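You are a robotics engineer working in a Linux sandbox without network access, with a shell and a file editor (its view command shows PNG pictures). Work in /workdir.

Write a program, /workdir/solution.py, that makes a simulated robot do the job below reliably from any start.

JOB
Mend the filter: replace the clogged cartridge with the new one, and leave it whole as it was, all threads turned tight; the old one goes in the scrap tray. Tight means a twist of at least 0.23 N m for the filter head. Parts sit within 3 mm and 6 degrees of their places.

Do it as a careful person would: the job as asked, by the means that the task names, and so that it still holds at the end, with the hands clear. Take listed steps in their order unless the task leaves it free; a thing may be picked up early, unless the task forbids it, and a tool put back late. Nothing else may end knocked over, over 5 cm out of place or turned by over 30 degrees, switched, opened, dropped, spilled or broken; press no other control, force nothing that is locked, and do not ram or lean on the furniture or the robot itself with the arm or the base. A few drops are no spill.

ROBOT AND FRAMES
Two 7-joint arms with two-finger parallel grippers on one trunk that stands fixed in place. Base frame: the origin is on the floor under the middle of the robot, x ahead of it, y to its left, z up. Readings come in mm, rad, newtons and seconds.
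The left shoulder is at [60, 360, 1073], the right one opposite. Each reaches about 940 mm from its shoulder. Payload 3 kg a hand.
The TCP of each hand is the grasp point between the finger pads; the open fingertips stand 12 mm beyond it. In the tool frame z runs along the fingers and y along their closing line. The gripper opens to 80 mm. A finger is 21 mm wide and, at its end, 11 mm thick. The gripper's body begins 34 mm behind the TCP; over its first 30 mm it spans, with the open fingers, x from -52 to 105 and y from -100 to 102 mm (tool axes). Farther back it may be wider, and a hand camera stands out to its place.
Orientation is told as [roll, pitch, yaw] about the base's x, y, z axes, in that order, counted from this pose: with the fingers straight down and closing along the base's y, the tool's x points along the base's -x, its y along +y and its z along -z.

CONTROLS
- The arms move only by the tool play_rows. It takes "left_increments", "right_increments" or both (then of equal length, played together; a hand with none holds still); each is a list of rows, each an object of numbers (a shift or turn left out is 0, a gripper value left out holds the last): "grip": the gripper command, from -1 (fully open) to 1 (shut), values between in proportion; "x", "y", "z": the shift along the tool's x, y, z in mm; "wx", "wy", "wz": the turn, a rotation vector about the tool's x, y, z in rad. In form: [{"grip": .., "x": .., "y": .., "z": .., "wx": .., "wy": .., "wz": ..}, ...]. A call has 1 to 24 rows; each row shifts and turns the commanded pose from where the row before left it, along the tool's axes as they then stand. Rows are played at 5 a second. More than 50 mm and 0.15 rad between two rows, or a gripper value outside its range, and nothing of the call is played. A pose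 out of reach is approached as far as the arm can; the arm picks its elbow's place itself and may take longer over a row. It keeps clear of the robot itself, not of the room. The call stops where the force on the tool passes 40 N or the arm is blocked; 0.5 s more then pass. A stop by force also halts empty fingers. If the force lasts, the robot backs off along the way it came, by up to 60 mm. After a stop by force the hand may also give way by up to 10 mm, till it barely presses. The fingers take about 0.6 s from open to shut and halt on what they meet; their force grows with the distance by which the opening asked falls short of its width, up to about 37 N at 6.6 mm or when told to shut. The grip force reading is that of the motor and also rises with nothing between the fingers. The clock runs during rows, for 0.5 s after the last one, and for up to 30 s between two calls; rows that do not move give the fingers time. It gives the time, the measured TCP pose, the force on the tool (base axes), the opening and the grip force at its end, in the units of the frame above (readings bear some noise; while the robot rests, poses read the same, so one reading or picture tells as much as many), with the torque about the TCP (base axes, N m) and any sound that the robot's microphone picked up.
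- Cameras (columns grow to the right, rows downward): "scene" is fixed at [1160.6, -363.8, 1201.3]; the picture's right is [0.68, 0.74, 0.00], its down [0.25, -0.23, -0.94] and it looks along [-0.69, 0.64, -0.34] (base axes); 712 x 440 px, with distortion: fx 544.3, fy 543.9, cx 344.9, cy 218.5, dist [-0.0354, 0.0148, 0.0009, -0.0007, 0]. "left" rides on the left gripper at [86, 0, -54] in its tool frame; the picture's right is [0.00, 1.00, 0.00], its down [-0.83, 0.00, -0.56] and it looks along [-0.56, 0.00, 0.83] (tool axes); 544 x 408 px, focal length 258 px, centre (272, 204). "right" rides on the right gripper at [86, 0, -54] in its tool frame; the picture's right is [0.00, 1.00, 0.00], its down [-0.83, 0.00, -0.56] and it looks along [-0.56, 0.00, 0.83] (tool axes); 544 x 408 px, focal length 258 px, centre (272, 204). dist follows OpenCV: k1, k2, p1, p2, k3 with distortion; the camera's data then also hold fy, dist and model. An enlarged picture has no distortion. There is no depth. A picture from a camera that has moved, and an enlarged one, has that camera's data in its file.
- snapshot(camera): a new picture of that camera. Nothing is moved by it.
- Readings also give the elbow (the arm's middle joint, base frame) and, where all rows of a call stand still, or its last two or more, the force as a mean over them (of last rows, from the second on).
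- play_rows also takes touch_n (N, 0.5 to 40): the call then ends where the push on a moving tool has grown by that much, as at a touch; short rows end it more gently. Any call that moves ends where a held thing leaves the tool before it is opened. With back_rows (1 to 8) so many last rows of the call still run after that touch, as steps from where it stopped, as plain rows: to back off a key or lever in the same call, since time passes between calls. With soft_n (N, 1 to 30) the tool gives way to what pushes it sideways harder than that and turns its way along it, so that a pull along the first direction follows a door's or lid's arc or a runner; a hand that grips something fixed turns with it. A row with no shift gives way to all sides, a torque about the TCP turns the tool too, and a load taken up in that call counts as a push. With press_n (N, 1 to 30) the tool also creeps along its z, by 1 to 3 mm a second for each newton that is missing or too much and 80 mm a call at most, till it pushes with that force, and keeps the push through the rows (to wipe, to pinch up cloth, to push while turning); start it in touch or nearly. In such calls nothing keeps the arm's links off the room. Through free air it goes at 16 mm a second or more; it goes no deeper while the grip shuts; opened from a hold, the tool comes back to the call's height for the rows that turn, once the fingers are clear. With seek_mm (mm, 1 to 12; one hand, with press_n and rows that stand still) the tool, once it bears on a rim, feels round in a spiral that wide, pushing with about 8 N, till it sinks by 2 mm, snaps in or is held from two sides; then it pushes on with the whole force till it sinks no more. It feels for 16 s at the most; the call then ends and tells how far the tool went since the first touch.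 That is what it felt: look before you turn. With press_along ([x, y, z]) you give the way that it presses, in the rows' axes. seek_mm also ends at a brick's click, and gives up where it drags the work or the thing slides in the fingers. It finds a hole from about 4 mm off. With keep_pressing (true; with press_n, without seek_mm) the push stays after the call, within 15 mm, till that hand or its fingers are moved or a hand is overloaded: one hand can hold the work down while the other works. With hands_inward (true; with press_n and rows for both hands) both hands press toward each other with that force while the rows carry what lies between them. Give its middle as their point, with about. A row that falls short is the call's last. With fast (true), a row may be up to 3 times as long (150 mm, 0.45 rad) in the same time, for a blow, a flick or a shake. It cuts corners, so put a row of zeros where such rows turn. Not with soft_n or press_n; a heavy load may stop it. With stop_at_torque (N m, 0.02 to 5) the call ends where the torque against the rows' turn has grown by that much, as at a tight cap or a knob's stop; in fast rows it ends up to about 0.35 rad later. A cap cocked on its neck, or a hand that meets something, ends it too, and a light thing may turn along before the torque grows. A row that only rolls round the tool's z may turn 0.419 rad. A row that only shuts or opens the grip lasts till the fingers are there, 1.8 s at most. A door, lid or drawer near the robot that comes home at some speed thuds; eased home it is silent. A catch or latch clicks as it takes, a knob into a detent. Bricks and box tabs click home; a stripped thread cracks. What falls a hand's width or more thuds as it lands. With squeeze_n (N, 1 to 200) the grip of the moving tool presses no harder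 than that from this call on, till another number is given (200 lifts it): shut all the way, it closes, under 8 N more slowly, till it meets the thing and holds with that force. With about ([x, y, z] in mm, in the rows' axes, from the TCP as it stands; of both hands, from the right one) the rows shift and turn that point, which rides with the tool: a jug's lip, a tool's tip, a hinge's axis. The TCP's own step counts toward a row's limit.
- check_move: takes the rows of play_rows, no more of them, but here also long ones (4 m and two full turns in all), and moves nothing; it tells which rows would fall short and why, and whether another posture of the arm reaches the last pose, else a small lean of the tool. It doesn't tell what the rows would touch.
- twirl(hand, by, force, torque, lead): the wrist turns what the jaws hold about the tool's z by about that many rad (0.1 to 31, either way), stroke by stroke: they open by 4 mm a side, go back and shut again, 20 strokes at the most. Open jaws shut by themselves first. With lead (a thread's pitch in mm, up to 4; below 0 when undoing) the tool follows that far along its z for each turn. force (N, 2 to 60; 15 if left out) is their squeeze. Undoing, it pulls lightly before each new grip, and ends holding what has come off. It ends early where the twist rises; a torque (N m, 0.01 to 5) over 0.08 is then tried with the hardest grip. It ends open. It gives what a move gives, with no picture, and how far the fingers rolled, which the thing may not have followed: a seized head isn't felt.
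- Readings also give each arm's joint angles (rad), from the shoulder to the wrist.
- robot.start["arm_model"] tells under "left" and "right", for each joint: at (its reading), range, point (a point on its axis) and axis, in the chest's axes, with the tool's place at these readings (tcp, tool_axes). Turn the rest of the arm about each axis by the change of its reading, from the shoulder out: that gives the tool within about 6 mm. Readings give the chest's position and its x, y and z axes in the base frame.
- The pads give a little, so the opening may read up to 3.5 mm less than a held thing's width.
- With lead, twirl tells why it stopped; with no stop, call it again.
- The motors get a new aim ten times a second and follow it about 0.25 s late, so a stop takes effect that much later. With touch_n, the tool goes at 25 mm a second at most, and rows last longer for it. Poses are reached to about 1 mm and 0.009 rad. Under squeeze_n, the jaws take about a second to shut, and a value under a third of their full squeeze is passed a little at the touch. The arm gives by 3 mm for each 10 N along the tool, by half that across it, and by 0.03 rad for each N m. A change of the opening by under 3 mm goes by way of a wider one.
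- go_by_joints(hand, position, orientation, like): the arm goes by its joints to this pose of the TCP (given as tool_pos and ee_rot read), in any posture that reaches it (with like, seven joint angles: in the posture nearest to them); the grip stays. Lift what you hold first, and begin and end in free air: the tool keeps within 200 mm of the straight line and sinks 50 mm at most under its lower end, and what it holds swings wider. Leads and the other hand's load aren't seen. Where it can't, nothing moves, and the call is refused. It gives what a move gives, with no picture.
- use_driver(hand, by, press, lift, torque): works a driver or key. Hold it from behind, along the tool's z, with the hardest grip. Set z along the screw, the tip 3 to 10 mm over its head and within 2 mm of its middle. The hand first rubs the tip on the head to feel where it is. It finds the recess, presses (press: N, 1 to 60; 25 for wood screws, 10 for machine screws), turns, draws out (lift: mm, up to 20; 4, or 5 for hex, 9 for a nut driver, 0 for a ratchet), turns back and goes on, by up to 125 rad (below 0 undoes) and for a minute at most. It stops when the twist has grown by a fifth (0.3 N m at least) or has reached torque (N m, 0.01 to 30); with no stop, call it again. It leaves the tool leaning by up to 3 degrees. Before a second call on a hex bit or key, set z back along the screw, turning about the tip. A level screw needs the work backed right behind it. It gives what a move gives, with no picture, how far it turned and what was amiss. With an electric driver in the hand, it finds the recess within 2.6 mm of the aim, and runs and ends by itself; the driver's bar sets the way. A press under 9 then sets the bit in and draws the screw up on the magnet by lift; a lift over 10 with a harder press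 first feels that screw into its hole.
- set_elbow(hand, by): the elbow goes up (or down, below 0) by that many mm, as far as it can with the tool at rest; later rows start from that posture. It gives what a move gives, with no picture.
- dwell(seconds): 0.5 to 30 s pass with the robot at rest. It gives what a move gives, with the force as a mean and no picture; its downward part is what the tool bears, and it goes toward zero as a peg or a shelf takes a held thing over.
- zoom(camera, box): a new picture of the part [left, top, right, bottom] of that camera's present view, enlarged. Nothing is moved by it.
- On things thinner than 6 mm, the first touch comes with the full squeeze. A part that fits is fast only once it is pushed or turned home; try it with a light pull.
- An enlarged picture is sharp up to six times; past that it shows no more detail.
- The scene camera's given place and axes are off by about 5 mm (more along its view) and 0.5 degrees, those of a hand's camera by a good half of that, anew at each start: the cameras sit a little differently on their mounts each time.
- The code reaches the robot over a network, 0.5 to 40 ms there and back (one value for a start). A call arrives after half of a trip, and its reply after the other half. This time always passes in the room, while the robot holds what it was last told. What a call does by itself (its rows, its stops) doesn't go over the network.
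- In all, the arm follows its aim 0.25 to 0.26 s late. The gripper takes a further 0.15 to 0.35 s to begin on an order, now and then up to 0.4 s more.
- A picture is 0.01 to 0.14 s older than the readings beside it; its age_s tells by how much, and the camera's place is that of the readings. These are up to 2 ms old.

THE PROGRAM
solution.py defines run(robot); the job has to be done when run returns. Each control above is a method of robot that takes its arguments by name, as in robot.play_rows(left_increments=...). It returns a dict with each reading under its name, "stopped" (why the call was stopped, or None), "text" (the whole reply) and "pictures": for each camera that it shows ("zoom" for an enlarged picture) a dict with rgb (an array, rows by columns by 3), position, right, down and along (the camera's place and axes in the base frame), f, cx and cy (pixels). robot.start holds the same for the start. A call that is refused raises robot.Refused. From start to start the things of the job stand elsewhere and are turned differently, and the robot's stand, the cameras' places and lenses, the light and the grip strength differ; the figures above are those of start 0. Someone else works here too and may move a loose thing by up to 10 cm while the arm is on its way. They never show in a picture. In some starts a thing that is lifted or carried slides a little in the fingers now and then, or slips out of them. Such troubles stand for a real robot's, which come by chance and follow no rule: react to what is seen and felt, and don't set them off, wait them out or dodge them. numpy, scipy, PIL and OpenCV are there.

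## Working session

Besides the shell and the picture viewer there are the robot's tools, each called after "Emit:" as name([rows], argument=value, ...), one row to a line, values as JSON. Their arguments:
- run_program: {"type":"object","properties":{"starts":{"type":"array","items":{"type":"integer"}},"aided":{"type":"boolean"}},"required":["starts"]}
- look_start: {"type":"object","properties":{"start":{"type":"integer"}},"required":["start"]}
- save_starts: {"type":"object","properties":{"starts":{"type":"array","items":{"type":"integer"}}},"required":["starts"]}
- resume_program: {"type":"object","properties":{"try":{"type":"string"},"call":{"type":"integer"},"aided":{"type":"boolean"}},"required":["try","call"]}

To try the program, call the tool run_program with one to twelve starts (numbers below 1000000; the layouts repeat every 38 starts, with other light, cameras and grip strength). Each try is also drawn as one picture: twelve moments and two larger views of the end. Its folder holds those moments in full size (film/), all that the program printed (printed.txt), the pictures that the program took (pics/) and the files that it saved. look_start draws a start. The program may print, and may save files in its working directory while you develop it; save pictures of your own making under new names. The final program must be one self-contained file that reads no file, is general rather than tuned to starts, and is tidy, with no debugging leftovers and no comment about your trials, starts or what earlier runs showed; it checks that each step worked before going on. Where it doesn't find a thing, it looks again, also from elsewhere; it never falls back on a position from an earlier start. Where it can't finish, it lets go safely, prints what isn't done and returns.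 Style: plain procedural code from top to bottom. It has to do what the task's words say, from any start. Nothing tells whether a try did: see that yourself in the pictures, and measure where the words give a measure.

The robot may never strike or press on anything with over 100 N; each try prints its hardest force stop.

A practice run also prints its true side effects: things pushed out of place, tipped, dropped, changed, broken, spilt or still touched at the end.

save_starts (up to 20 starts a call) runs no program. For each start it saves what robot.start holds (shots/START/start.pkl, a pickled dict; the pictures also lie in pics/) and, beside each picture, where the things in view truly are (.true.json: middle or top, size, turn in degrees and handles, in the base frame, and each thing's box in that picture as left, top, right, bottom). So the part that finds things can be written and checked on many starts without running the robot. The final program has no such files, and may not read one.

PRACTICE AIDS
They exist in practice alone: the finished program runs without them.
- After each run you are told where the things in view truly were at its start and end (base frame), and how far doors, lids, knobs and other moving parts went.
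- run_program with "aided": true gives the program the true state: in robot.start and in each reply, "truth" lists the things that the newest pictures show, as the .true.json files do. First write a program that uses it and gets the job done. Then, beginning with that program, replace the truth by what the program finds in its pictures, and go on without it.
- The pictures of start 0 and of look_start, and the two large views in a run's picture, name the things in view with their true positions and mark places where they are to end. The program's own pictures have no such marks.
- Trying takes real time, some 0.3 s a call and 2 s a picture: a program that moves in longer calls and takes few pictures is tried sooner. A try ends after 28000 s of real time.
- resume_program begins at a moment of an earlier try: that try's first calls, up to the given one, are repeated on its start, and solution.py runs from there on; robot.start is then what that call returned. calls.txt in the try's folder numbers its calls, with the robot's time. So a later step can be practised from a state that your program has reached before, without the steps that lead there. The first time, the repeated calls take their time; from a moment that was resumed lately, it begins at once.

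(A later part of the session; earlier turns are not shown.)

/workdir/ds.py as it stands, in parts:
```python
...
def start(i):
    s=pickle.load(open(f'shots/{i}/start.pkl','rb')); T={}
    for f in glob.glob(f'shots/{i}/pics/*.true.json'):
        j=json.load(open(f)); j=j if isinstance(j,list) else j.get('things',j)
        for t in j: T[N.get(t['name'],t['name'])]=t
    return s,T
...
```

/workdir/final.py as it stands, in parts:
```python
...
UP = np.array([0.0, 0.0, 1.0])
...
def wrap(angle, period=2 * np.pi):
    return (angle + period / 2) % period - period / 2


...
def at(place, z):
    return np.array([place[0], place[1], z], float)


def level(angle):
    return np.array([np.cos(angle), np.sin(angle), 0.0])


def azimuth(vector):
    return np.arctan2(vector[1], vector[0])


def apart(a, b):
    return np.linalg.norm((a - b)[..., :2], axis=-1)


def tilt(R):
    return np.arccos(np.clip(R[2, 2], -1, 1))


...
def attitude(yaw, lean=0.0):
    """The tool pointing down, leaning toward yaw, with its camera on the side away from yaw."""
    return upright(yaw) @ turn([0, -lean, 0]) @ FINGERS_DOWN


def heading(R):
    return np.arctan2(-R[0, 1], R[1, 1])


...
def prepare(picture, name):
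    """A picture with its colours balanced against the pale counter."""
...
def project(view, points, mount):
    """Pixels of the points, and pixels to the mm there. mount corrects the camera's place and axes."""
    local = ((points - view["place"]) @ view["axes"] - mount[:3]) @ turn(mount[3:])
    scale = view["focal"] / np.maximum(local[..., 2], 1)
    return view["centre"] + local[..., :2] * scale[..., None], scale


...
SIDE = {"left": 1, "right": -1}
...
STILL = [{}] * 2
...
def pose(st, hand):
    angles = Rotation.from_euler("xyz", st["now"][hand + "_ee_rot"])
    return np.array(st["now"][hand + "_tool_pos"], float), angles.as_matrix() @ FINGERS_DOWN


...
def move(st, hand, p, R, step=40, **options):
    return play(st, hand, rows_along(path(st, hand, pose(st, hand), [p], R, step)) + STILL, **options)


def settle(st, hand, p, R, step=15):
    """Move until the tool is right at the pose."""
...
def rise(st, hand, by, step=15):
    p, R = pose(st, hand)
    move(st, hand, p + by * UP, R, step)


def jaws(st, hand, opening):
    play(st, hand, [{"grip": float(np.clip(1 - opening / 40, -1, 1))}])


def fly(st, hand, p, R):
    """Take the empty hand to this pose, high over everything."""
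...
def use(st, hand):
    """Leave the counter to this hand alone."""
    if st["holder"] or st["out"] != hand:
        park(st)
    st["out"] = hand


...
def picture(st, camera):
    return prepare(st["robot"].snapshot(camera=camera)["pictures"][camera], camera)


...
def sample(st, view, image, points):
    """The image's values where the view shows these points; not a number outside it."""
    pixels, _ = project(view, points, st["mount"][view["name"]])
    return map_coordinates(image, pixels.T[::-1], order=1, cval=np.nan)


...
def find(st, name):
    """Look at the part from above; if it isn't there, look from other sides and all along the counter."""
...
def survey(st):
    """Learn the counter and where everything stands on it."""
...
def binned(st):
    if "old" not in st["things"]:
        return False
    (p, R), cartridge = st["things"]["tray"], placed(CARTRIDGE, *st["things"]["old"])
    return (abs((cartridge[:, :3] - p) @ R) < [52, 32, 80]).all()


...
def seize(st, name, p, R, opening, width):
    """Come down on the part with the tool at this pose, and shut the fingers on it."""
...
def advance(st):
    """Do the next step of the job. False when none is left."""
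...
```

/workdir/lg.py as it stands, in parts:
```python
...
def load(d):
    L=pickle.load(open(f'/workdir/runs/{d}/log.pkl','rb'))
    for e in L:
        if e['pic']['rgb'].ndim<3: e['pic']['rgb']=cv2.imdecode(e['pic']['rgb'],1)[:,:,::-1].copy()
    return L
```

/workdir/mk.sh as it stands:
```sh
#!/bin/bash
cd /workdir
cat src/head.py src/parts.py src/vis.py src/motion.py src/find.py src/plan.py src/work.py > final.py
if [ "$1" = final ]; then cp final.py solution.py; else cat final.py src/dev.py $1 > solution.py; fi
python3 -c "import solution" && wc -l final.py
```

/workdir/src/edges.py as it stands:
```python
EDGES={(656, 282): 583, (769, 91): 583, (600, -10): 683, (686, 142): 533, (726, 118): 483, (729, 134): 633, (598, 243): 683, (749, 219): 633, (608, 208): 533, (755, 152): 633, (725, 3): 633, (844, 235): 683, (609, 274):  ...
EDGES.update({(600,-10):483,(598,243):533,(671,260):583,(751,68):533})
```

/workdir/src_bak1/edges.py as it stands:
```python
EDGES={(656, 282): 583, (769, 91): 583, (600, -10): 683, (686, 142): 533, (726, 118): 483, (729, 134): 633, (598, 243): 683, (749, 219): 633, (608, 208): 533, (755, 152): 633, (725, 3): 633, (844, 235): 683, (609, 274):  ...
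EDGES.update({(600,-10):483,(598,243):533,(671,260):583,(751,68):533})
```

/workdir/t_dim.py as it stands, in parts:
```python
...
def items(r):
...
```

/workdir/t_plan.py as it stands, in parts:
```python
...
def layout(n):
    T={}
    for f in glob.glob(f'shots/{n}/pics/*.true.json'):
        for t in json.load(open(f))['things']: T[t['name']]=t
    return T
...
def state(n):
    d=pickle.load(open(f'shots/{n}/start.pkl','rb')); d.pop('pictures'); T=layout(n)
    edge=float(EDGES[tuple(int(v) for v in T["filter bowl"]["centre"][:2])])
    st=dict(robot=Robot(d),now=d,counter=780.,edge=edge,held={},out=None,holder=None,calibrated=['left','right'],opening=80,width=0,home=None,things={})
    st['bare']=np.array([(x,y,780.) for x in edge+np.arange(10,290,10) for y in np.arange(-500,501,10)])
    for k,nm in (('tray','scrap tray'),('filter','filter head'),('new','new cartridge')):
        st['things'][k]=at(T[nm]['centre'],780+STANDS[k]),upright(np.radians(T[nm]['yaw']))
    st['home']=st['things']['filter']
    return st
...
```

View /workdir/v/a.png

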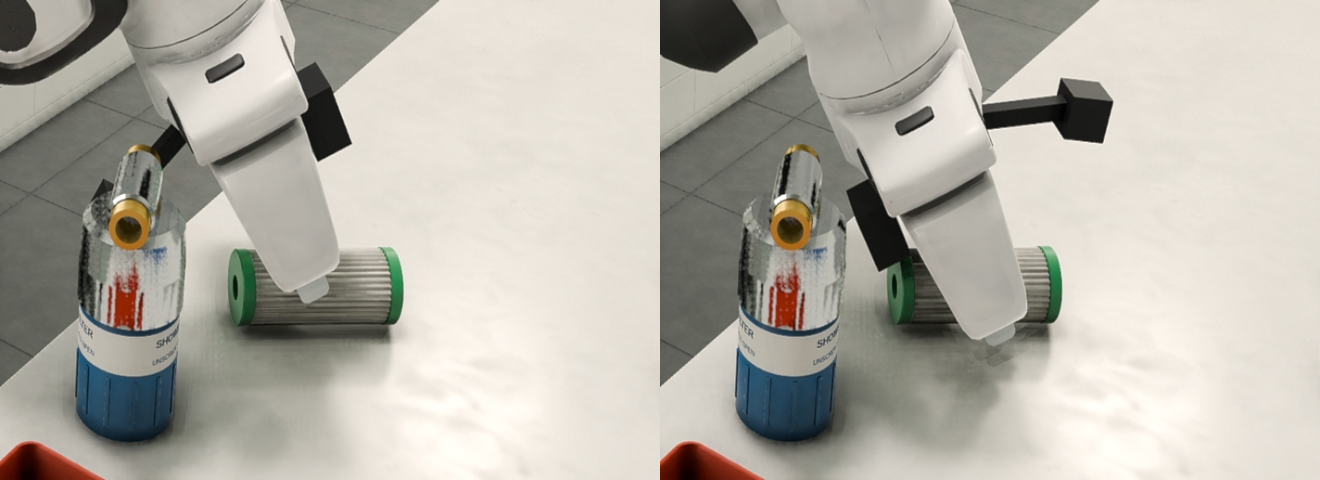

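```bash
cd /workdir; grep -n "zoom" runs/025_start34/calls.txt; cat > x.py <<'E'

def run(robot):
    np.set_printoptions(precision=1, suppress=True)
    st = dict(robot=robot, now=robot.start, held={}, out='right', holder=None, things={}, counter=780)
    h = 'right'; p0, R = pose(st, h); print(p0, heading(R), np.pi - tilt(R), robot.start['right_force'], robot.start['right_moment'])
    f = level(heading(R)); l = level(heading(R) + np.pi / 2)
    rise(st, h, 15)
    for df, dl in [(0, 0), (0, 5), (15, 0), (35, 0), (0, 75), (60, 75)]:
        q = p0 + df * f + dl * l
        move(st, h, at(pose(st, h)[0], 870), R); move(st, h, at(q, 870), R); settle(st, h, at(q, 842), R)
        for k in range(14):
            v = R.T @ [0, 0, -2.5]
            st['now'] = n = robot.play_rows(**{h + '_increments': [dict(x=float(v[0]), y=float(v[1]), z=float(v[2]))] + STILL})
            F = np.array(n.get(h + '_mean force', n[h + '_force']))
            if np.linalg.norm(F) > 7: break
        M = np.array(n[h + '_moment'])
        print(df, dl, pose(st, h)[0], 'F', R.T @ F, 'M', M, 'at', R.T @ np.cross(F, M) / (F @ F) * 1000)
E
cat final.py x.py > solution.py
```

```text
63:63 112.2 s zoom
94:94 155.1 s zoom
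125:125 193.1 s zoom
```

Emit:
resume_program(try="025_start34", call=63, aided=true)

```text
start 34: the program crashed; ended at 118 s after 5 calls; force stops 2, the hardest at 55 N; side effects: sf new is still touched; picture: runs/026_start34/film.png
truly, at the start (base frame, mm): filter bowl middle [755.0, -82.0, 819.0], turned -68.0 degrees; new cartridge middle [767.0, 33.0, 830.0], turned 87.0 degrees; filter head middle [755.0, -82.0, 879.0], turned -68.0 degrees; tray top [810.0, -215.0, 784.0], turned 0.0 degrees; scrap tray middle [810.0, -215.0, 792.0], turned 0.0 degrees
truly, at the end (base frame, mm): filter bowl middle [754.0, -82.0, 819.0], turned -66.0 degrees; new cartridge middle [766.0, 33.0, 830.0], turned 86.0 degrees; filter head middle [754.0, -82.0, 879.0], turned -66.0 degrees; tray top [810.0, -215.0, 784.0], turned 0.0 degrees; scrap tray middle [810.0, -215.0, 792.0], turned 0.0 degrees; lid middle [1030.0, 250.0, 828.0], turned -90.0 degrees; hairbrush middle [1110.0, 129.0, 800.0], turned 172.0 degrees; body butter jar middle [1030.0, 250.0, 805.0], turned -90.0 degrees; right upper drawer middle [864.0, 300.0, 633.0], slid to 0.0 (shut 0.0, open 410.0); counter cupboard door middle [694.0, -161.0, 536.0], turned to 0.0 degrees (shut 0.0, open 105.0); toothbrush middle [1090.0, 360.0, 788.0], turned 8.0 degrees; face cloth middle [1151.0, -169.0, 783.0]
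truly, parts that move: counter cupboard door turns from 0 (shut) to 105 (open) degrees: 0 at the start, 0 to 0 on the way, 0 at the end; right upper drawer slides from 0 (shut) to 410 (open) mm: 0 at the start, 0 to 0 on the way, 0 at the end
[788.7  52.2 864.6] 0.7007484043200204 0.49207555951870763 [0.6, -1.8, 8.7] [-0.17, 0.33, 0.07]
Traceback (most recent call last):
  File "solution.py", line 1382, in run
    move(st, h, at(pose(st, h)[0], 870), R); move(st, h, at(q, 870), R); settle(st, h, at(q, 842), R)
                                                                         ~~~~~~^^^^^^^^^^^^^^^^^^^^^^
  File "solution.py", line 370, in settle
    move(st, hand, p, R, step)
    ~~~~^^^^^^^^^^^^^^^^^^^^^^
  File "solution.py", line 364, in move
    return play(st, hand, rows_along(path(st, hand, pose(st, hand), [p], R, step)) + STILL, **options)
  File "solution.py", line 357, in play
    raise Trouble(st["now"]["stopped"])
<run_path>.Trouble: stopped in row 2 (right hand): the force on the tool passed its limit at 55 N (the readings are from after the stop); the commanded pose is now the measured one
```

```bash
cd /workdir; cat > x.py <<'E'

def _run(robot):
    st = dict(robot=robot, now=robot.start, mount={camera: np.zeros(6) for camera in ("scene", *SIDE)}, calibrated=[],
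              counter=None, edge=None, bare=None, views=[], things={}, home=None, homings=0,
              out=None, holder=None, held={}, opening=80, width=0)
    survey(st)
    h = 'right'; use(st, h); p = st['things']['new'][0]; R = attitude(0.7)
    fly(st, h, p + 110 * UP, R); seize(st, 'new', p + 39 * UP, R, 62, 41.5); rise(st, h, 30)
    move(st, h, np.array([800, 130, 900.]), R, 15)
    R = attitude(0.7, 0.95); move(st, h, np.array([800, 130, 880.]), R, 15); move(st, h, np.array([800, 130, 820.]), R, 3, touch_n=3)
    st['held'] = {}; jaws(st, h, 62); rise(st, h, 100); jaws(st, h, 80)
    find(st, 'new'); find(st, 'filter')
    p, Q = st['things']['new']; c = st['things']['filter'][0]
    print(p, tilt(Q), azimuth(Q[:, 2]), c, azimuth(st['things']['filter'][1][:, 0]))
    if tilt(Q) < 1: return
    yaw = 0.7 + wrap(azimuth(Q[:, 2]) - 0.7, np.pi); R = attitude(yaw, 0.5); f, l = level(yaw), level(yaw + np.pi / 2)
    for tag, q in [('cart', p - 20 * f), ('filter', c + 113 * f + 75 * l), ('filter', c + 113 * f + 90 * l), ('filter', c + 130 * f + 75 * l), ('filter', c + 113 * f + 60 * l)]:
        fly(st, h, at(q, 930), R); jaws(st, h, 56)
        if move(st, h, at(q, 850), R, 5, touch_n=4): print('early')
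        for k in range(18):
            v = R.T @ [0, 0, -2.5]
            st['now'] = n = robot.play_rows(**{h + '_increments': [dict(x=float(v[0]), y=float(v[1]), z=float(v[2]))] + STILL})
            F = np.array(n.get(h + '_mean force', n[h + '_force']))
            if np.linalg.norm(F) > 5: break
        M = np.array(n[h + '_moment'])
        print(tag, pose(st, h)[0], 'F', R.T @ F, 'at', R.T @ np.cross(F, M) / (F @ F) * 1000)
        vv = picture(st, 'scene'); cc = project(vv, (q - 50 * f)[None] * [1, 1, 0] + 860 * UP, np.zeros(6))[0][0]
        robot.zoom(camera='scene', box=[int(cc[0] - 110), int(cc[1] - 80), int(cc[0] + 110), int(cc[1] + 80)])
        rise(st, h, 100)
E
./mk.sh x.py
```

```text
1372 final.py
```

Emit:
run_program(starts=[34], aided=true)

```text
start 34: the program ran to its end; ended at 248 s after 169 calls; force stops 0; side effects: none; picture: runs/027_start34/film.png
truly, at the start (base frame, mm): filter bowl middle [755.0, -82.0, 819.0], turned -68.0 degrees; new cartridge middle [767.0, 33.0, 830.0], turned 87.0 degrees; filter head middle [755.0, -82.0, 879.0], turned -68.0 degrees; tray top [810.0, -215.0, 784.0], turned 0.0 degrees; scrap tray middle [810.0, -215.0, 792.0], turned 0.0 degrees
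truly, at the end (base frame, mm): filter bowl middle [753.0, -83.0, 819.0], turned -65.0 degrees; new cartridge middle [835.0, 164.0, 801.0], turned 131.0 degrees; filter head middle [753.0, -83.0, 879.0], turned -65.0 degrees; tray top [810.0, -215.0, 784.0], turned 0.0 degrees; scrap tray middle [810.0, -215.0, 792.0], turned 0.0 degrees; hairbrush middle [1110.0, 129.0, 800.0], turned 172.0 degrees; lid middle [1030.0, 250.0, 828.0], turned -90.0 degrees; body butter jar middle [1030.0, 250.0, 805.0], turned -90.0 degrees; right upper drawer middle [864.0, 300.0, 633.0], slid to 0.0 (shut 0.0, open 410.0); face cloth middle [1151.0, -169.0, 783.0]; counter cupboard door middle [694.0, -161.0, 536.0], turned to 0.0 degrees (shut 0.0, open 105.0); toothbrush middle [1090.0, 360.0, 788.0], turned 8.0 degrees
truly, parts that move: counter cupboard door turns from 0 (shut) to 105 (open) degrees: 0 at the start, 0 to 0 on the way, 0 at the end; right upper drawer slides from 0 (shut) to 410 (open) mm: 0 at the start, 0 to 0 on the way, 0 at the end
[839.6 164.8 797.9] 1.5833159978701874 0.6972989524673221 [754.7 -83.1 900.8] -1.22705678558819
cart [804.6 105.4 894.5] F [-0.1 -0.   0. ] at [-144.4  198.  -174.3]
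filter [793.9  45.9 835. ] F [-4.9  0.1 -3.9] at [ 67.1 -42.2 -86. ]
filter [784.6  59.1 805.1] F [-0.1 -0.2  0.2] at [-12.4  67.3  74.9]
filter [807.8  58.9 805.2] F [0.1 0.1 0.1] at [-56.1 -18.3  57.5]
filter [802.   34.8 805.7] F [-1.2 -0.1 -0.2] at [  16.9  -38.5 -105.9]
```

```bash
cd /workdir; cat > x.py <<'E'

def _run(robot):
    st = dict(robot=robot, now=robot.start, mount={camera: np.zeros(6) for camera in ("scene", *SIDE)}, calibrated=[],
              counter=None, edge=None, bare=None, views=[], things={}, home=None, homings=0,
              out=None, holder=None, held={}, opening=80, width=0)
    survey(st)
    while not binned(st): advance(st)
    c = st['things']['bowl'][0]; print({k: v[0] for k, v in st['things'].items()})
    h = 'right'; use(st, h); find(st, 'new'); use(st, h); p = st['things']['new'][0]; R = attitude(0.98)
    def probe(tag, q, R):
        fly(st, h, at(q, 930), R); jaws(st, h, 56); move(st, h, at(q, 845), R, 15)
        t = move(st, h, at(q, 813), R, 5, touch_n=6); print(tag, 'touch', t, pose(st, h)[0])
        for k in range(4 if t else 0):
            v = R.T @ [0, 0, -1.5]
            st['now'] = n = robot.play_rows(**{h + '_increments': [dict(x=float(v[0]), y=float(v[1]), z=float(v[2]))] + STILL})
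            F = np.array(n.get(h + '_mean force', n[h + '_force'])); M = np.array(n[h + '_moment'])
            print('   ', pose(st, h)[0], 'F', R.T @ F, 'at', R.T @ np.cross(F, M) / (F @ F) * 1000)
            if np.linalg.norm(F) > 7: break
        picture(st, h); vv = picture(st, 'scene'); cc = project(vv, (q - [30, 30, 0])[None] * [1, 1, 0] + 860 * UP, np.zeros(6))[0][0]
        robot.zoom(camera='scene', box=[int(cc[0] - 110), int(cc[1] - 80), int(cc[0] + 110), int(cc[1] + 80)])
        rise(st, h, 100)
    fly(st, h, p + 110 * UP, R); seize(st, 'new', p + 39 * UP, R, 62, 41.5); rise(st, h, 110)
    q = c + [102, 46, 0]
    R = attitude(0.98, 0.95); move(st, h, at(q, 960), R, 15); move(st, h, at(q, 900), R, 15); move(st, h, at(q, 820), R, 3, touch_n=3)
    st['held'] = {}; jaws(st, h, 62); rise(st, h, 100); jaws(st, h, 80)
    find(st, 'new'); use(st, h)
    p, Q = st['things']['new']; print(p, tilt(Q), azimuth(Q[:, 2]), c)
    if tilt(Q) < 1: return
    yaw = 0.98 + wrap(azimuth(Q[:, 2]) - 0.98, np.pi)
    probe('cart', p - 20 * level(yaw), attitude(yaw, 0.5))
    if apart(p - 20 * level(yaw), q) > 8: probe('bowl', q, attitude(0.98, 0.5))
E
./mk.sh x.py
```

```text
1372 final.py
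```

Emit:
run_program(starts=[34], aided=true)

```text
start 34: the program ran to its end; ended at 377 s after 205 calls; force stops 0; side effects: none; picture: runs/028_start34/film.png
truly, at the start (base frame, mm): filter bowl middle [755.0, -82.0, 819.0], turned -68.0 degrees; new cartridge middle [767.0, 33.0, 830.0], turned 87.0 degrees; filter head middle [755.0, -82.0, 879.0], turned -68.0 degrees; tray top [810.0, -215.0, 784.0], turned 0.0 degrees; scrap tray middle [810.0, -215.0, 792.0], turned 0.0 degrees
truly, at the end (base frame, mm): filter bowl middle [735.0, -71.0, 819.0], turned -68.0 degrees; new cartridge middle [794.0, -89.0, 830.0], turned -159.0 degrees; filter head middle [815.0, -328.0, 814.0], turned -69.0 degrees; clogged cartridge middle [807.0, -216.0, 834.0], turned -67.0 degrees; tray top [810.0, -215.0, 784.0], turned 0.0 degrees; scrap tray middle [810.0, -215.0, 792.0], turned 0.0 degrees; hairbrush middle [1110.0, 129.0, 800.0], turned 172.0 degrees; lid middle [1030.0, 250.0, 828.0], turned -90.0 degrees; body butter jar middle [1030.0, 250.0, 805.0], turned -90.0 degrees; face cloth middle [1151.0, -169.0, 783.0]; counter cupboard door middle [694.0, -161.0, 536.0], turned to 0.0 degrees (shut 0.0, open 105.0); right upper drawer middle [864.0, 300.0, 633.0], slid to 0.0 (shut 0.0, open 410.0)
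truly, parts that move: counter cupboard door turns from 0 (shut) to 105 (open) degrees: 0 at the start, 0 to 0 on the way, 0 at the end; right upper drawer slides from 0 (shut) to 410 (open) mm: 0 at the start, 0 to 0 on the way, 0 at the end
{'tray': array([ 808.1, -216.7,  792.4]), 'new': array([768.2,  32.5, 829.9]), 'head': array([ 815.7, -328.8,  835.9]), 'bowl': array([733.1, -71.8, 818.9]), 'old': array([ 807.6, -216.5,  833.9])}
CRASH R, step)) + STILL, **options)
  File "solution.py", line 1461, in play
    try: r = _play(st, hand, rows, **o)
             ~~~~~^^^^^^^^^^^^^^^^^^^^^
  File "solution.py", line 355, in play
    raise Trouble("a part slipped out of the fingers")
<run_path>.Trouble: a part slipped out of the fingers
```

Emit:
run_program(starts=[72], aided=true)

```text
start 72: the program ran to its end; ended at 362 s after 192 calls; force stops 0; side effects: none; picture: runs/029_start72/film.png
truly, at the start (base frame, mm): filter bowl middle [755.0, -82.0, 819.0], turned -68.0 degrees; new cartridge middle [767.0, 33.0, 830.0], turned 87.0 degrees; filter head middle [755.0, -82.0, 879.0], turned -68.0 degrees; tray top [810.0, -215.0, 784.0], turned 0.0 degrees
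truly, at the end (base frame, mm): filter bowl middle [733.0, -70.0, 819.0], turned -68.0 degrees; new cartridge middle [767.0, 33.0, 830.0], turned 87.0 degrees; filter head middle [815.0, -389.0, 814.0], turned -68.0 degrees; clogged cartridge middle [807.0, -216.0, 834.0], turned -67.0 degrees; tray top [810.0, -215.0, 784.0], turned 0.0 degrees; scrap tray middle [810.0, -215.0, 792.0], turned 0.0 degrees; lid middle [1030.0, 250.0, 828.0], turned -90.0 degrees; hairbrush middle [1110.0, 129.0, 800.0], turned 172.0 degrees; body butter jar middle [1030.0, 250.0, 805.0], turned -90.0 degrees; right upper drawer middle [864.0, 300.0, 633.0], slid to 0.0 (shut 0.0, open 410.0); counter cupboard door middle [694.0, -161.0, 536.0], turned to 0.0 degrees (shut 0.0, open 105.0); face cloth middle [1151.0, -169.0, 783.0]
truly, parts that move: counter cupboard door turns from 0 (shut) to 105 (open) degrees: 0 at the start, 0 to 0 on the way, 0 at the end; right upper drawer slides from 0 (shut) to 410 (open) mm: 0 at the start, 0 to 0 on the way, 0 at the end
{'tray': array([ 807.1, -216.6,  792.3]), 'new': array([767. ,  33. , 829.8]), 'head': array([ 815.2, -389.8,  835.8]), 'bowl': array([732.4, -70.6, 818.8]), 'old': array([ 807.1, -216.1,  833.8])}
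CRASH        ~^^^^^^^^^^^^^
  File "solution.py", line 942, in seize
    settle(st, hand, p + 10 * UP, R)
    ~~~~~~^^^^^^^^^^^^^^^^^^^^^^^^^^
  File "solution.py", line 374, in settle
    raise Trouble("the hand doesn't get where it should be")
<run_path>.Trouble: the hand doesn't get where it should be
```

```bash
cd /workdir; cat > t_end.py <<'E'
from t_plan import *
ims=[]
for n in range(38):
    st=state(n); d=pickle.load(open(f'shots/{n}/start.pkl','rb')); T=layout(n); st['mount']={c:np.zeros(6) for c in ('left','right','scene')}
    door=T.get('counter cupboard door',{}).get('centre'); dr=T.get('right upper drawer',{}).get('centre'); cl=T.get('face cloth',{}).get('centre')
    print(n,st['edge'],'door',door and door[1],'cloth',cl and cl[:2],'R',np.round(d['right_tool_pos']),'L',np.round(d['left_tool_pos']),'miny',int(min(t[0][1] for t in st['things'].values())),'maxy',int(max(t[0][1] for t in st['things'].values())))
    if n%4==0 or n in (33,11):
        xs,ys=st['edge']+np.arange(400,-60,-4),np.arange(900,-701,-4)
        cells=np.array([(x,y,780.) for x in xs for y in ys]); row=[]
        for cam in ('right','scene'):
            v=prepare(d['pictures'][cam],cam); rgb=cv2.cvtColor(v['hsv'],cv2.COLOR_HSV2BGR)
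            im=np.nan_to_num(np.stack([sample(st,v,rgb[...,k],cells) for k in range(3)],-1)).reshape(len(xs),-1,3)
            im=np.clip(im*200,0,255).astype(np.uint8); cv2.putText(im,str(n),(3,14),0,.5,(0,0,255),1); row.append(im)
        ims.append(np.hstack(row))
cv2.imwrite('v/a.png',np.vstack([np.hstack(ims[i:i+2]) for i in range(0,len(ims),2)]))
E
python3 t_end.py
```

```text
0 583.0 door None cloth None R [ 408.  -39. 1072.] L [ 484.  359. 1102.] miny -15 maxy 323
1 583.0 door None cloth None R [ 666. -195. 1115.] L [ 534.  235. 1071.] miny -110 maxy 91
2 483.0 door None cloth None R [ 606. -320. 1095.] L [ 538.  116. 1148.] miny -215 maxy -10
3 533.0 door None cloth None R [ 560. -217. 1114.] L [ 549.  270. 1106.] miny -90 maxy 142
4 483.0 door None cloth None R [ 526.  -88. 1120.] L [ 430.  309. 1049.] miny 86 maxy 282
5 633.0 door None cloth None R [ 504. -138. 1100.] L [ 562.  391. 1124.] miny -65 maxy 203
6 533.0 door None cloth None R [ 583.  -28. 1109.] L [ 454.  467. 1067.] miny 61 maxy 254
7 633.0 door None cloth None R [ 602.  -92. 1135.] L [ 508.  367. 1061.] miny -65 maxy 219
8 533.0 door None cloth None R [ 524.  -89. 1119.] L [ 488.  354. 1126.] miny -65 maxy 208
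9 633.0 door None cloth None R [ 558.  -96. 1121.] L [ 553.  338. 1124.] miny -115 maxy 152
10 633.0 door None cloth None R [ 614. -249. 1122.] L [ 599.  224. 1114.] miny -215 maxy 11
11 683.0 door None cloth None R [ 656.  -88. 1152.] L [ 576.  344. 1114.] miny 47 maxy 235
12 533.0 door None cloth None R [ 554.   36. 1098.] L [ 421.  503. 1093.] miny 139 maxy 325
13 633.0 door None cloth None R [ 527. -266. 1062.] L [ 643.  193. 1119.] miny -115 maxy 98
14 583.0 door None cloth None R [ 564. -221. 1121.] L [ 626.  262. 1122.] miny -65 maxy 68
15 583.0 door None cloth None R [ 576. -233. 1127.] L [ 482.  190. 1150.] miny -165 maxy 30
16 533.0 door None cloth None R [ 484.  -24. 1113.] L [ 506.  386. 1107.] miny 105 maxy 307
17 533.0 door None cloth None R [ 604. -142. 1074.] L [ 488.  258. 1050.] miny -65 maxy 183
18 583.0 door None cloth None R [ 599. -160. 1051.] L [ 614.  256. 1152.] miny -165 maxy 115
19 583.0 door None cloth None R [ 408.  -43. 1101.] L [ 374.  365. 1142.] miny -15 maxy 303
20 533.0 door None cloth None R [ 662. -170. 1156.] L [ 538.  351. 1140.] miny 1 maxy 198
21 483.0 door None cloth None R [ 463. -256. 1157.] L [ 639.  244. 1140.] miny -165 maxy 68
22 633.0 door None cloth None R [ 654. -178. 1131.] L [ 500.  354. 1100.] miny -61 maxy 141
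23 583.0 door None cloth None R [ 665.  -24. 1088.] L [ 380.  347. 1136.] miny 53 maxy 260
24 483.0 door None cloth None R [ 576. -126. 1131.] L [ 474.  250. 1100.] miny -22 maxy 142
25 633.0 door None cloth None R [ 578. -121. 1083.] L [ 433.  291. 1122.] miny -8 maxy 208
26 583.0 door None cloth None R [ 564. -127. 1061.] L [ 481.  217. 1081.] miny -29 maxy 93
27 583.0 door None cloth None R [ 606. -230. 1122.] L [ 539.  333. 1151.] miny -15 maxy 191
28 583.0 door None cloth None R [ 608. -127. 1060.] L [ 560.  308. 1084.] miny -65 maxy 135
29 483.0 door None cloth None R [ 514. -179. 1105.] L [ 573.  177. 1085.] miny -148 maxy 76
30 633.0 door None cloth None R [ 652. -186. 1150.] L [ 623.  314. 1093.] miny -65 maxy 237
31 533.0 door None cloth None R [ 556. -116. 1127.] L [ 484.  297. 1103.] miny -115 maxy 124
32 583.0 door None cloth None R [ 589. -114. 1134.] L [ 450.  271. 1102.] miny -5 maxy 168
33 583.0 door None cloth None R [ 533. -154. 1086.] L [ 454.  304. 1113.] miny 80 maxy 205
34 683.0 door None cloth None R [ 486. -229. 1084.] L [ 602.  181. 1122.] miny -215 maxy 33
35 583.0 door None cloth None R [ 605. -216. 1058.] L [ 641.  264. 1134.] miny -165 maxy 145
36 533.0 door None cloth None R [ 623. -177. 1088.] L [ 576.  347. 1100.] miny 36 maxy 223
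37 583.0 door None cloth None R [ 590. -167. 1147.] L [ 556.  289. 1148.] miny -65 maxy 177
```

View /workdir/v/a.png

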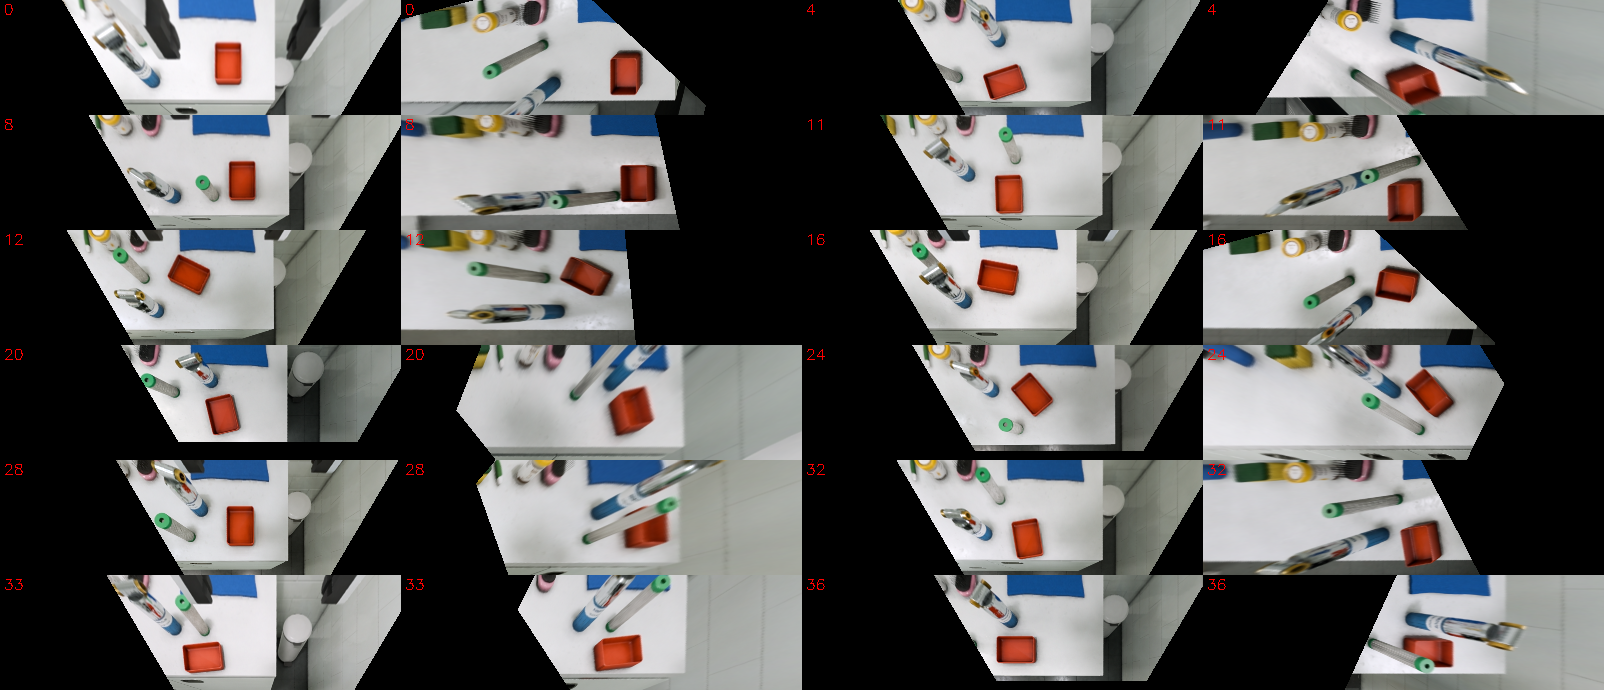

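```bash
cd /workdir; cat > t_end.py <<'E'
from t_plan import *
import os
def side_end(st, view, side, dbg):
    ys = side * np.arange(max(side * p[1] for p, _ in st["things"].values()), 640, 2)
    points = np.array([(st["edge"] + x, y, st["counter"]) for x in range(15, 250, 10) for y in ys])
    value = sample(st, view, view["hsv"][..., 2], points).reshape(-1, len(ys))
    steps = np.median(np.nan_to_num(value[:, :-6] - value[:, 6:]), 0)
    s2 = np.percentile(np.nan_to_num(value[:, :-6] - value[:, 6:]), 30, 0)
    dbg.append((ys[3:-3],steps,s2))
for n in sorted(map(int,os.listdir('shots'))):
    st=state(n); d=pickle.load(open(f'shots/{n}/start.pkl','rb')); st['mount']={c:np.zeros(6) for c in ('left','right','scene')}
    out=[]
    for h in ('right','left'):
        dbg=[]; side_end(st,prepare(d['pictures'][h],h),SIDE[h],dbg); ys,s,s2=dbg[0]
        pk=[i for i in range(1,len(s)-1) if s2[i]>0.025 and s2[i]>=s2[max(0,i-6):i+7].max()]
        out.append(' '.join(f'{ys[i]:.0f}:{s[i]:.2f}/{s2[i]:.2f}' for i in pk[:3]))
    print(n,*out,sep=' | ')
E
python3 t_end.py
```

```text
0 | -45:0.10/0.03 -197:0.35/0.19 | 
1 | -402:0.65/0.61 -420:0.06/0.05 | 
2 | -399:0.79/0.72 -499:0.09/0.08 | 
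3 | -352:0.47/0.31 -422:0.06/0.05 | 
4 | -256:0.66/0.33 -304:0.05/0.05 | 
5 | -245:0.60/0.56 -543:0.04/0.03 | 
6 | -195:0.70/0.36 -239:0.06/0.05 | 
7 | -245:0.41/0.21 | 
8 | -251:0.38/0.32 -307:0.05/0.03 | 
9 | -297:0.36/0.22 | 
10 | -227:0.03/0.03 -397:0.29/0.25 | 
11 | 37:0.10/0.05 -301:0.65/0.16 | 
12 | -191:0.81/0.70 | 
13 | -401:0.44/0.23 | 
14 | -251:0.87/0.86 -389:0.08/0.04 | 
15 | -351:0.50/0.46 -437:0.06/0.04 | 
16 | -193:0.43/0.21 -483:0.04/0.03 | 
17 | -243:0.61/0.35 -319:0.08/0.07 | 
18 | -351:0.76/0.16 | 
19 | -51:0.08/0.03 -203:0.48/0.28 -487:0.03/0.03 | 
20 | -251:0.80/0.72 -367:0.06/0.06 | 
21 | -347:0.66/0.59 -459:0.06/0.05 | 
22 | -353:0.61/0.29 -397:0.05/0.03 | 
23 | -245:0.85/0.82 | 
24 | -352:0.66/0.62 | 
25 | -306:0.41/0.20 | 
26 | -407:0.55/0.52 | 
27 | -201:0.45/0.44 -215:0.50/0.49 -379:0.06/0.06 | 
28 | -247:0.33/0.22 | 
29 | -402:0.76/0.65 | 
30 | -255:0.83/0.81 -379:0.06/0.06 | 
31 | -303:0.63/0.36 -341:0.05/0.03 | 
32 | -303:0.67/0.32 -345:0.05/0.04 | 
33 | -202:0.91/0.85 -520:0.03/0.03 | 
34 | -255:0.12/0.05 -403:0.34/0.20 | 
35 | -347:0.34/0.16 -399:0.08/0.03 | 
36 | -306:0.72/0.40 -368:0.06/0.05 | 
37 | -249:0.81/0.60 -361:0.05/0.04 | 
```

```bash
cd /workdir; grep -h "SLID" runs/0{19,20,21,28,29}*/out.txt | cut -c1-220; echo; grep -n -A12 "shift new in_the_bowl" runs/021_start37/out.txt | cut -c1-200 | head -50; grep -h -B4 "slipped\|left the tool" runs/0{12,13,19,20,21,28}*/out.txt | grep -v File | cut -c1-170 | head -60
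```

```text
 130.6   slide #23 filter [ 633.1 -101.1  916.6] err [ 0.3 -2.7 -1.4] dyaw 0.7 tilt 2/0 True True [-1.9 -0.4  1.3] [-0.1 -1.7 -0.5] SLID
 458.1   slide #50 new [627.1 -97.2 918.2] err [-0.9 -1.2 -3.8] tilt 3/0 <<<< True True [ 1.7 -1.   3.3] [-0.2 -2.7  0.3] SLID
1156.6   slide #73 filter [672.5 262.  915.6] err [0.6 1.2 1.6] dyaw 0.2 tilt 1/1 True True [ 1.1  0.5 -0.8] [-0.3  0.7 -0.1] SLID
 105.5   slide #17 filter [680.  -68.3 941. ] err [-0.9  0.2 -0.9] dyaw 0.8 tilt 1/0 True True [-0.4 -0.3  0.6] [ 0.2 -1.2 -0.1] SLID
 763.3   slide #56 filter [818.  208.5 919.5] err [-1.4  2.1  1.5] dyaw -0.1 tilt 2/0 True True [ 0.8  0.2 -0.9] [-0.2  1.9  0.1] SLID
 278.3  slide #20 head [ 676.7 -172.6  851.3] err [ 1.3 -2.2 -1.7] dyaw 0.7 tilt 2/1 True True [ 2.4 -0.2  1.3] [-0.1 -1.7 -0.4] SLID
  73.6   slide #11 filter [ 633.  -131.1  917.6] err [ 0.1 -3.2 -1.4] dyaw -0.0 tilt 3/0 True True [-1.2 -0.4  1.6] [-0.  -2.3 -0.3] SLID
 359.8  slide #28 head [ 817.1 -332.   850. ] err [ 2.8 -3.8  0.1] dyaw -0.9 tilt 3/3 <<<< True True [-4.2  0.1  1.1] [-0.3  2.6  0.2] SLID
  71.4   slide #11 filter [634.2  38.4 918. ] err [2.2 0.6 2. ] dyaw -1.2 tilt 3/0 True True [-1.4 -0.5  0.2] [-0.  -2.5  1.1] SLID
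 330.8   slide #29 head [688.3 191.3 820.9] err [ 0.7  1.7 -1. ] dyaw -0.1 tilt 90/92 True True [-0.8  1.5  3.5] [-0.   0.1 -0.4] SLID
 659.6   slide #89 head [674.8 220.7 823.7] err [ 0.2 -0.2  0.7] dyaw -0.9 tilt 93/91 True True [0.1 0.  2.8] [ 0.  -2.8  0.3] SLID
1273.1   slide #199 head [676.6 210.9 823.4] err [-0.1 -0.4 -0.3] dyaw 0.1 tilt 91/93 True True [-0.6  0.2  3.2] [ 0.2 -0.9  0.1] SLID
  77.2   slide #11 filter [ 581.  -127.9  915.9] err [ 0.6 -1.3 -1.1] dyaw 0.4 tilt 2/0 True True [-1.1 -0.1  0.7] [ 0.1 -1.8 -0.5] SLID
 673.2   slide #79 new [630.4  81.3 904.5] err [-1.6  1.3  0.5] tilt 1/0 True True [ 0.7  0.8 18.9] [-0.8 -0.3 -0. ] SLID

68: 430.9  shift new in_the_bowl
69- 437.3   locate #[47] new [843.6 177.9 830.1] err [-0.4  0.9  0.1] tilt 0/0 [1.0] 
70- 448.2   seize new l [843.7 178.1 869.4] yaw -0.40 lean 0.26 w 40.3 dz 0.3 
71- 448.2   route to [630.9  79.2 874.4] n 19 z [12, 12, 12, 77, 77, 87, 87] 
72- 457.8   DROP new off 144 clear 70 bowl [630.9  79.1] -> new [190.1  48.9  21. ] t90
73- 457.8   !! shift Trouble('dropped by the test')
74- 457.8  let_go 
75- 462.1  look_over 
76- 463.6   locate #[50] head [700.8  83.  836.1] err [-1.2  1.   0.1] dyaw -0.8 tilt 0/0 [0.84] 
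77- 470.2   locate #[51] tray [708.2 -65.5 792.6] err [-1.8 -0.5  0.6] dyaw 0.2 tilt 0/0 [0.94] 
78- 477.0   locate #[52] new NOT FOUND [0.29] 
79- 480.5   locate #[52, 53] new [821.4 128.1 798.6] err [ 0.4  0.1 -2.4] tilt 90/90 [0.15, 0.16, 0.11, 0.81, 0.8, 0.8, 0.47, 0.81, 0.13] 
80- 484.4   locate #[54] bowl [630.8  79.2 819.1] err [-2.2  1.2  0.1] tilt 0/0 [0.85] 
--
112: 644.2  shift new in_the_bowl
113- 651.0   locate #[76] new [806.9 209.6 830.1] err [-0.1  0.6  0.1] tilt 0/0 [1.0] 
114- 665.5   seize new l [807.6 210.1 868.5] yaw -0.39 lean 0.01 w 40.5 dz -0.6 
115- 665.5   route to [631.6  79.4 873.5] n 19 z [11, 11, 11, 77, 77, 88, 88] 
116- 673.2   slide #79 new [630.4  81.3 904.5] err [-1.6  1.3  0.5] tilt 1/0 True True [ 0.7  0.8 18.9] [-0.8 -0.3 -0. ] SLID
117- 673.2   locate #[79] bowl [584.5  77.3 819.1] err [-6.5  0.3 -1.9] tilt 0/10 <<<< [0.06, 0.74] 
118- 684.3   SOUND ['heard: thud, thud, thud']
119- 684.3   release l [634.6  81.9 888. ] yaw -0.54 lean 0.02 w 40.1 ['new [633.3  82.4 830.7]']
120- 688.5   locate #[80] new [632.4  81.7 830.1] err [-0.6  0.7  0.1] tilt 0/0 [0.97] 
121- 688.5   locate #[80] bowl NOT FOUND [0.0] 
122- 688.5   !! shift Trouble("the bowl isn't where it was")
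123- 688.5  let_go 
124- 691.5  look_over 
top t=549.9 l p=[684.7, 9.9, 903.4] rot=[0.0, -0.002, -1.574] F=[0.6, 0.5, 1.4] M=[0.01, 0.03, -0.03] w=40.0 q7=-0.922
pipe t=551.0 l p=[684.3, 9.9, 904.1] rot=[0.007, 0.0, -1.574] F=[0.16, 0.17, 1.43] M=[0.02, 0.08, 0.0] w=24.0 q7=-0.916
pipe held bowl [686.0, 10.0, 819.0] y90.0 t1 | new [686.0, 10.0, 835.0] y76.0 t1 | head [685.0, 10.0, 879.0] y90.0 t1 | old [760.0, -215.0, 834.0] y68.0 t0 tcp [684.3   9
filter lifted bowl [686.0, 11.0, 932.0] y90.0 t1 | new [687.0, 11.0, 948.0] y76.0 t1 | head [685.0, 10.0, 992.0] y90.0 t1 | old [760.0, -215.0, 834.0] y68.0 t0 tcp [ 684.
   !! 558.0 stopped in row 19 (left hand): the held thing left the tool; the commanded pose is now the measured one ['heard: thud']
   new keys {'heard': 'thud', 'stopped in row 19 (left hand)': 'the held thing left the tool; the commanded pose is now the measured one'}
--
  53.0  shift filter at_the_edge
  58.3   locate #8 filter [671.5 261.1 900.8] err [ 0.5  1.2 -0.2] dyaw -0.8 tilt 0/0 [0.86] 
  68.3   seize filter l [671.5 261.2 903.6] yaw -1.55 lean 0.00 w 24.0 dz 0.5 
  68.3   route to [633.5 -99.9 903.1] n 28 z [17, 17, 17, 40, 40, 40, 40, 40, 40, 17] 
  71.8   !! shift Trouble('a part slipped out of the fingers')
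--
  82.0  shift filter at_the_edge
  86.4   locate #14 filter [674.  213.3 900.8] err [ 1.   0.3 -0.2] dyaw 0.6 tilt 0/0 [0.85] 
  96.0   seize filter l [673.9 213.3 903.4] yaw -1.56 lean 0.00 w 23.9 dz 0.3 
  96.0   route to [ 633.5 -100.   903.1] n 24 z [16, 40, 40, 40, 40, 40, 40, 40] 
  99.2   !! shift Trouble('a part slipped out of the fingers')
--
 340.8  shift old in_the_tray
 358.3   locate #34 old [632.  -96.9 834.8] err [ 0.   0.1 -0.2] tilt 0/0 [1.0] 
 368.5   seize old r [633.  -96.9 872.8] yaw 0.40 lean 0.00 w 40.8 dz -1.0 
 368.5   route to [680.7  55.8 871.8] n 13 z [89, 89, 36, 36, 36] 
 371.9   !! shift Trouble('a part slipped out of the fingers')
--
 491.0   locate #52 head [ 745.7 -206.5  835.8] err [ 0.7 -0.5 -0.2] dyaw -0.6 tilt 0/0 [0.0, 0.87, 0.87, 0.87, 0.45, 0.14, 0.14, 0.1, 0.06] 
 498.8   locate #54 head [ 744.8 -206.6  835.8] err [-0.2 -0.5 -0.2] dyaw -0.5 tilt 0/0 [0.82] 
 511.5   seize head r [ 745.  -207.   838.2] yaw 1.73 lean 0.00 w 24.0 dz 0.1 
 511.5   route to [631.7 -94.2 911.1] n 21 z [-56, -56, -56, -56, -56, 46, 46] 
 516.6   !! shift Trouble('a part slipped out of the fingers')
--
  53.2  shift filter at_the_edge
  58.4   locate #8 filter [819.  209.3 900.8] err [-0.   1.3 -0.2] dyaw -0.0 tilt 0/0 [0.84] 
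  70.2   seize filter l [819.1 209.2 905.1] yaw -0.91 lean 0.01 w 24.2 dz 2.0 
  70.2   route to [680.9 -70.1 903.1] n 24 z [17, 17, 17, 40, 40, 40, 40, 40] 
  74.4   !! shift Trouble('a part slipped out of the fingers')
--
 772.6   choose_way head NONE 
 780.1   locate #[110] head [660.7 223.8 792.4] err [-0.6  1.6  0.4] dyaw -0.0 tilt 133/131 [0.96] 
 793.8   seize head l [684.1 218.1 819. ] yaw -0.20 lean 0.51 w 57.7 dz 0.1 
 793.8   route to [710.6 212.1 812. ] n 7 z [23, 20, 18] 
 797.4   !! shift Trouble('a part slipped out of the fingers')
--
1033.4   choose_way head NONE 
1040.3   locate #[155] head [706.2 177.8 792.7] err [0.1 1.4 0.6] dyaw -0.3 tilt 133/131 [0.96] 
1050.4   seize head l [729.8 174.1 819.8] yaw -0.15 lean 0.50 w 57.6 dz 0.7 
1050.4   route to [730.5 180.5 812.6] n 8 z [23, 21, 18] 
1053.6   !! shift Trouble('a part slipped out of the fingers')
--
 491.0   choose_way new NONE 
 504.9   locate #[56] new [818.1 127.3 798.2] err [-2.9 -0.7 -2.8] tilt 89/90 <<<< [0.82] 
 515.8   seize new l [818.3 127.7 802.1] yaw -2.97 lean 0.25 w 40.3 dz -0.1 
 515.8   route to [754.1 240.1 802.1] n 22 z [20, 20, 20, 20, 20, 20, 19, 19] 
 519.9   !! shift Trouble('a part slipped out of the fingers')
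--
    try: r = _play(st, hand, rows, **o)
             ~~~~~^^^^^^^^^^^^^^^^^^^^^
    raise Trouble("a part slipped out of the fingers")
<run_path>.Trouble: a part slipped out of the fingersgrep: runs/012*/out.txt: No such file or directory
```

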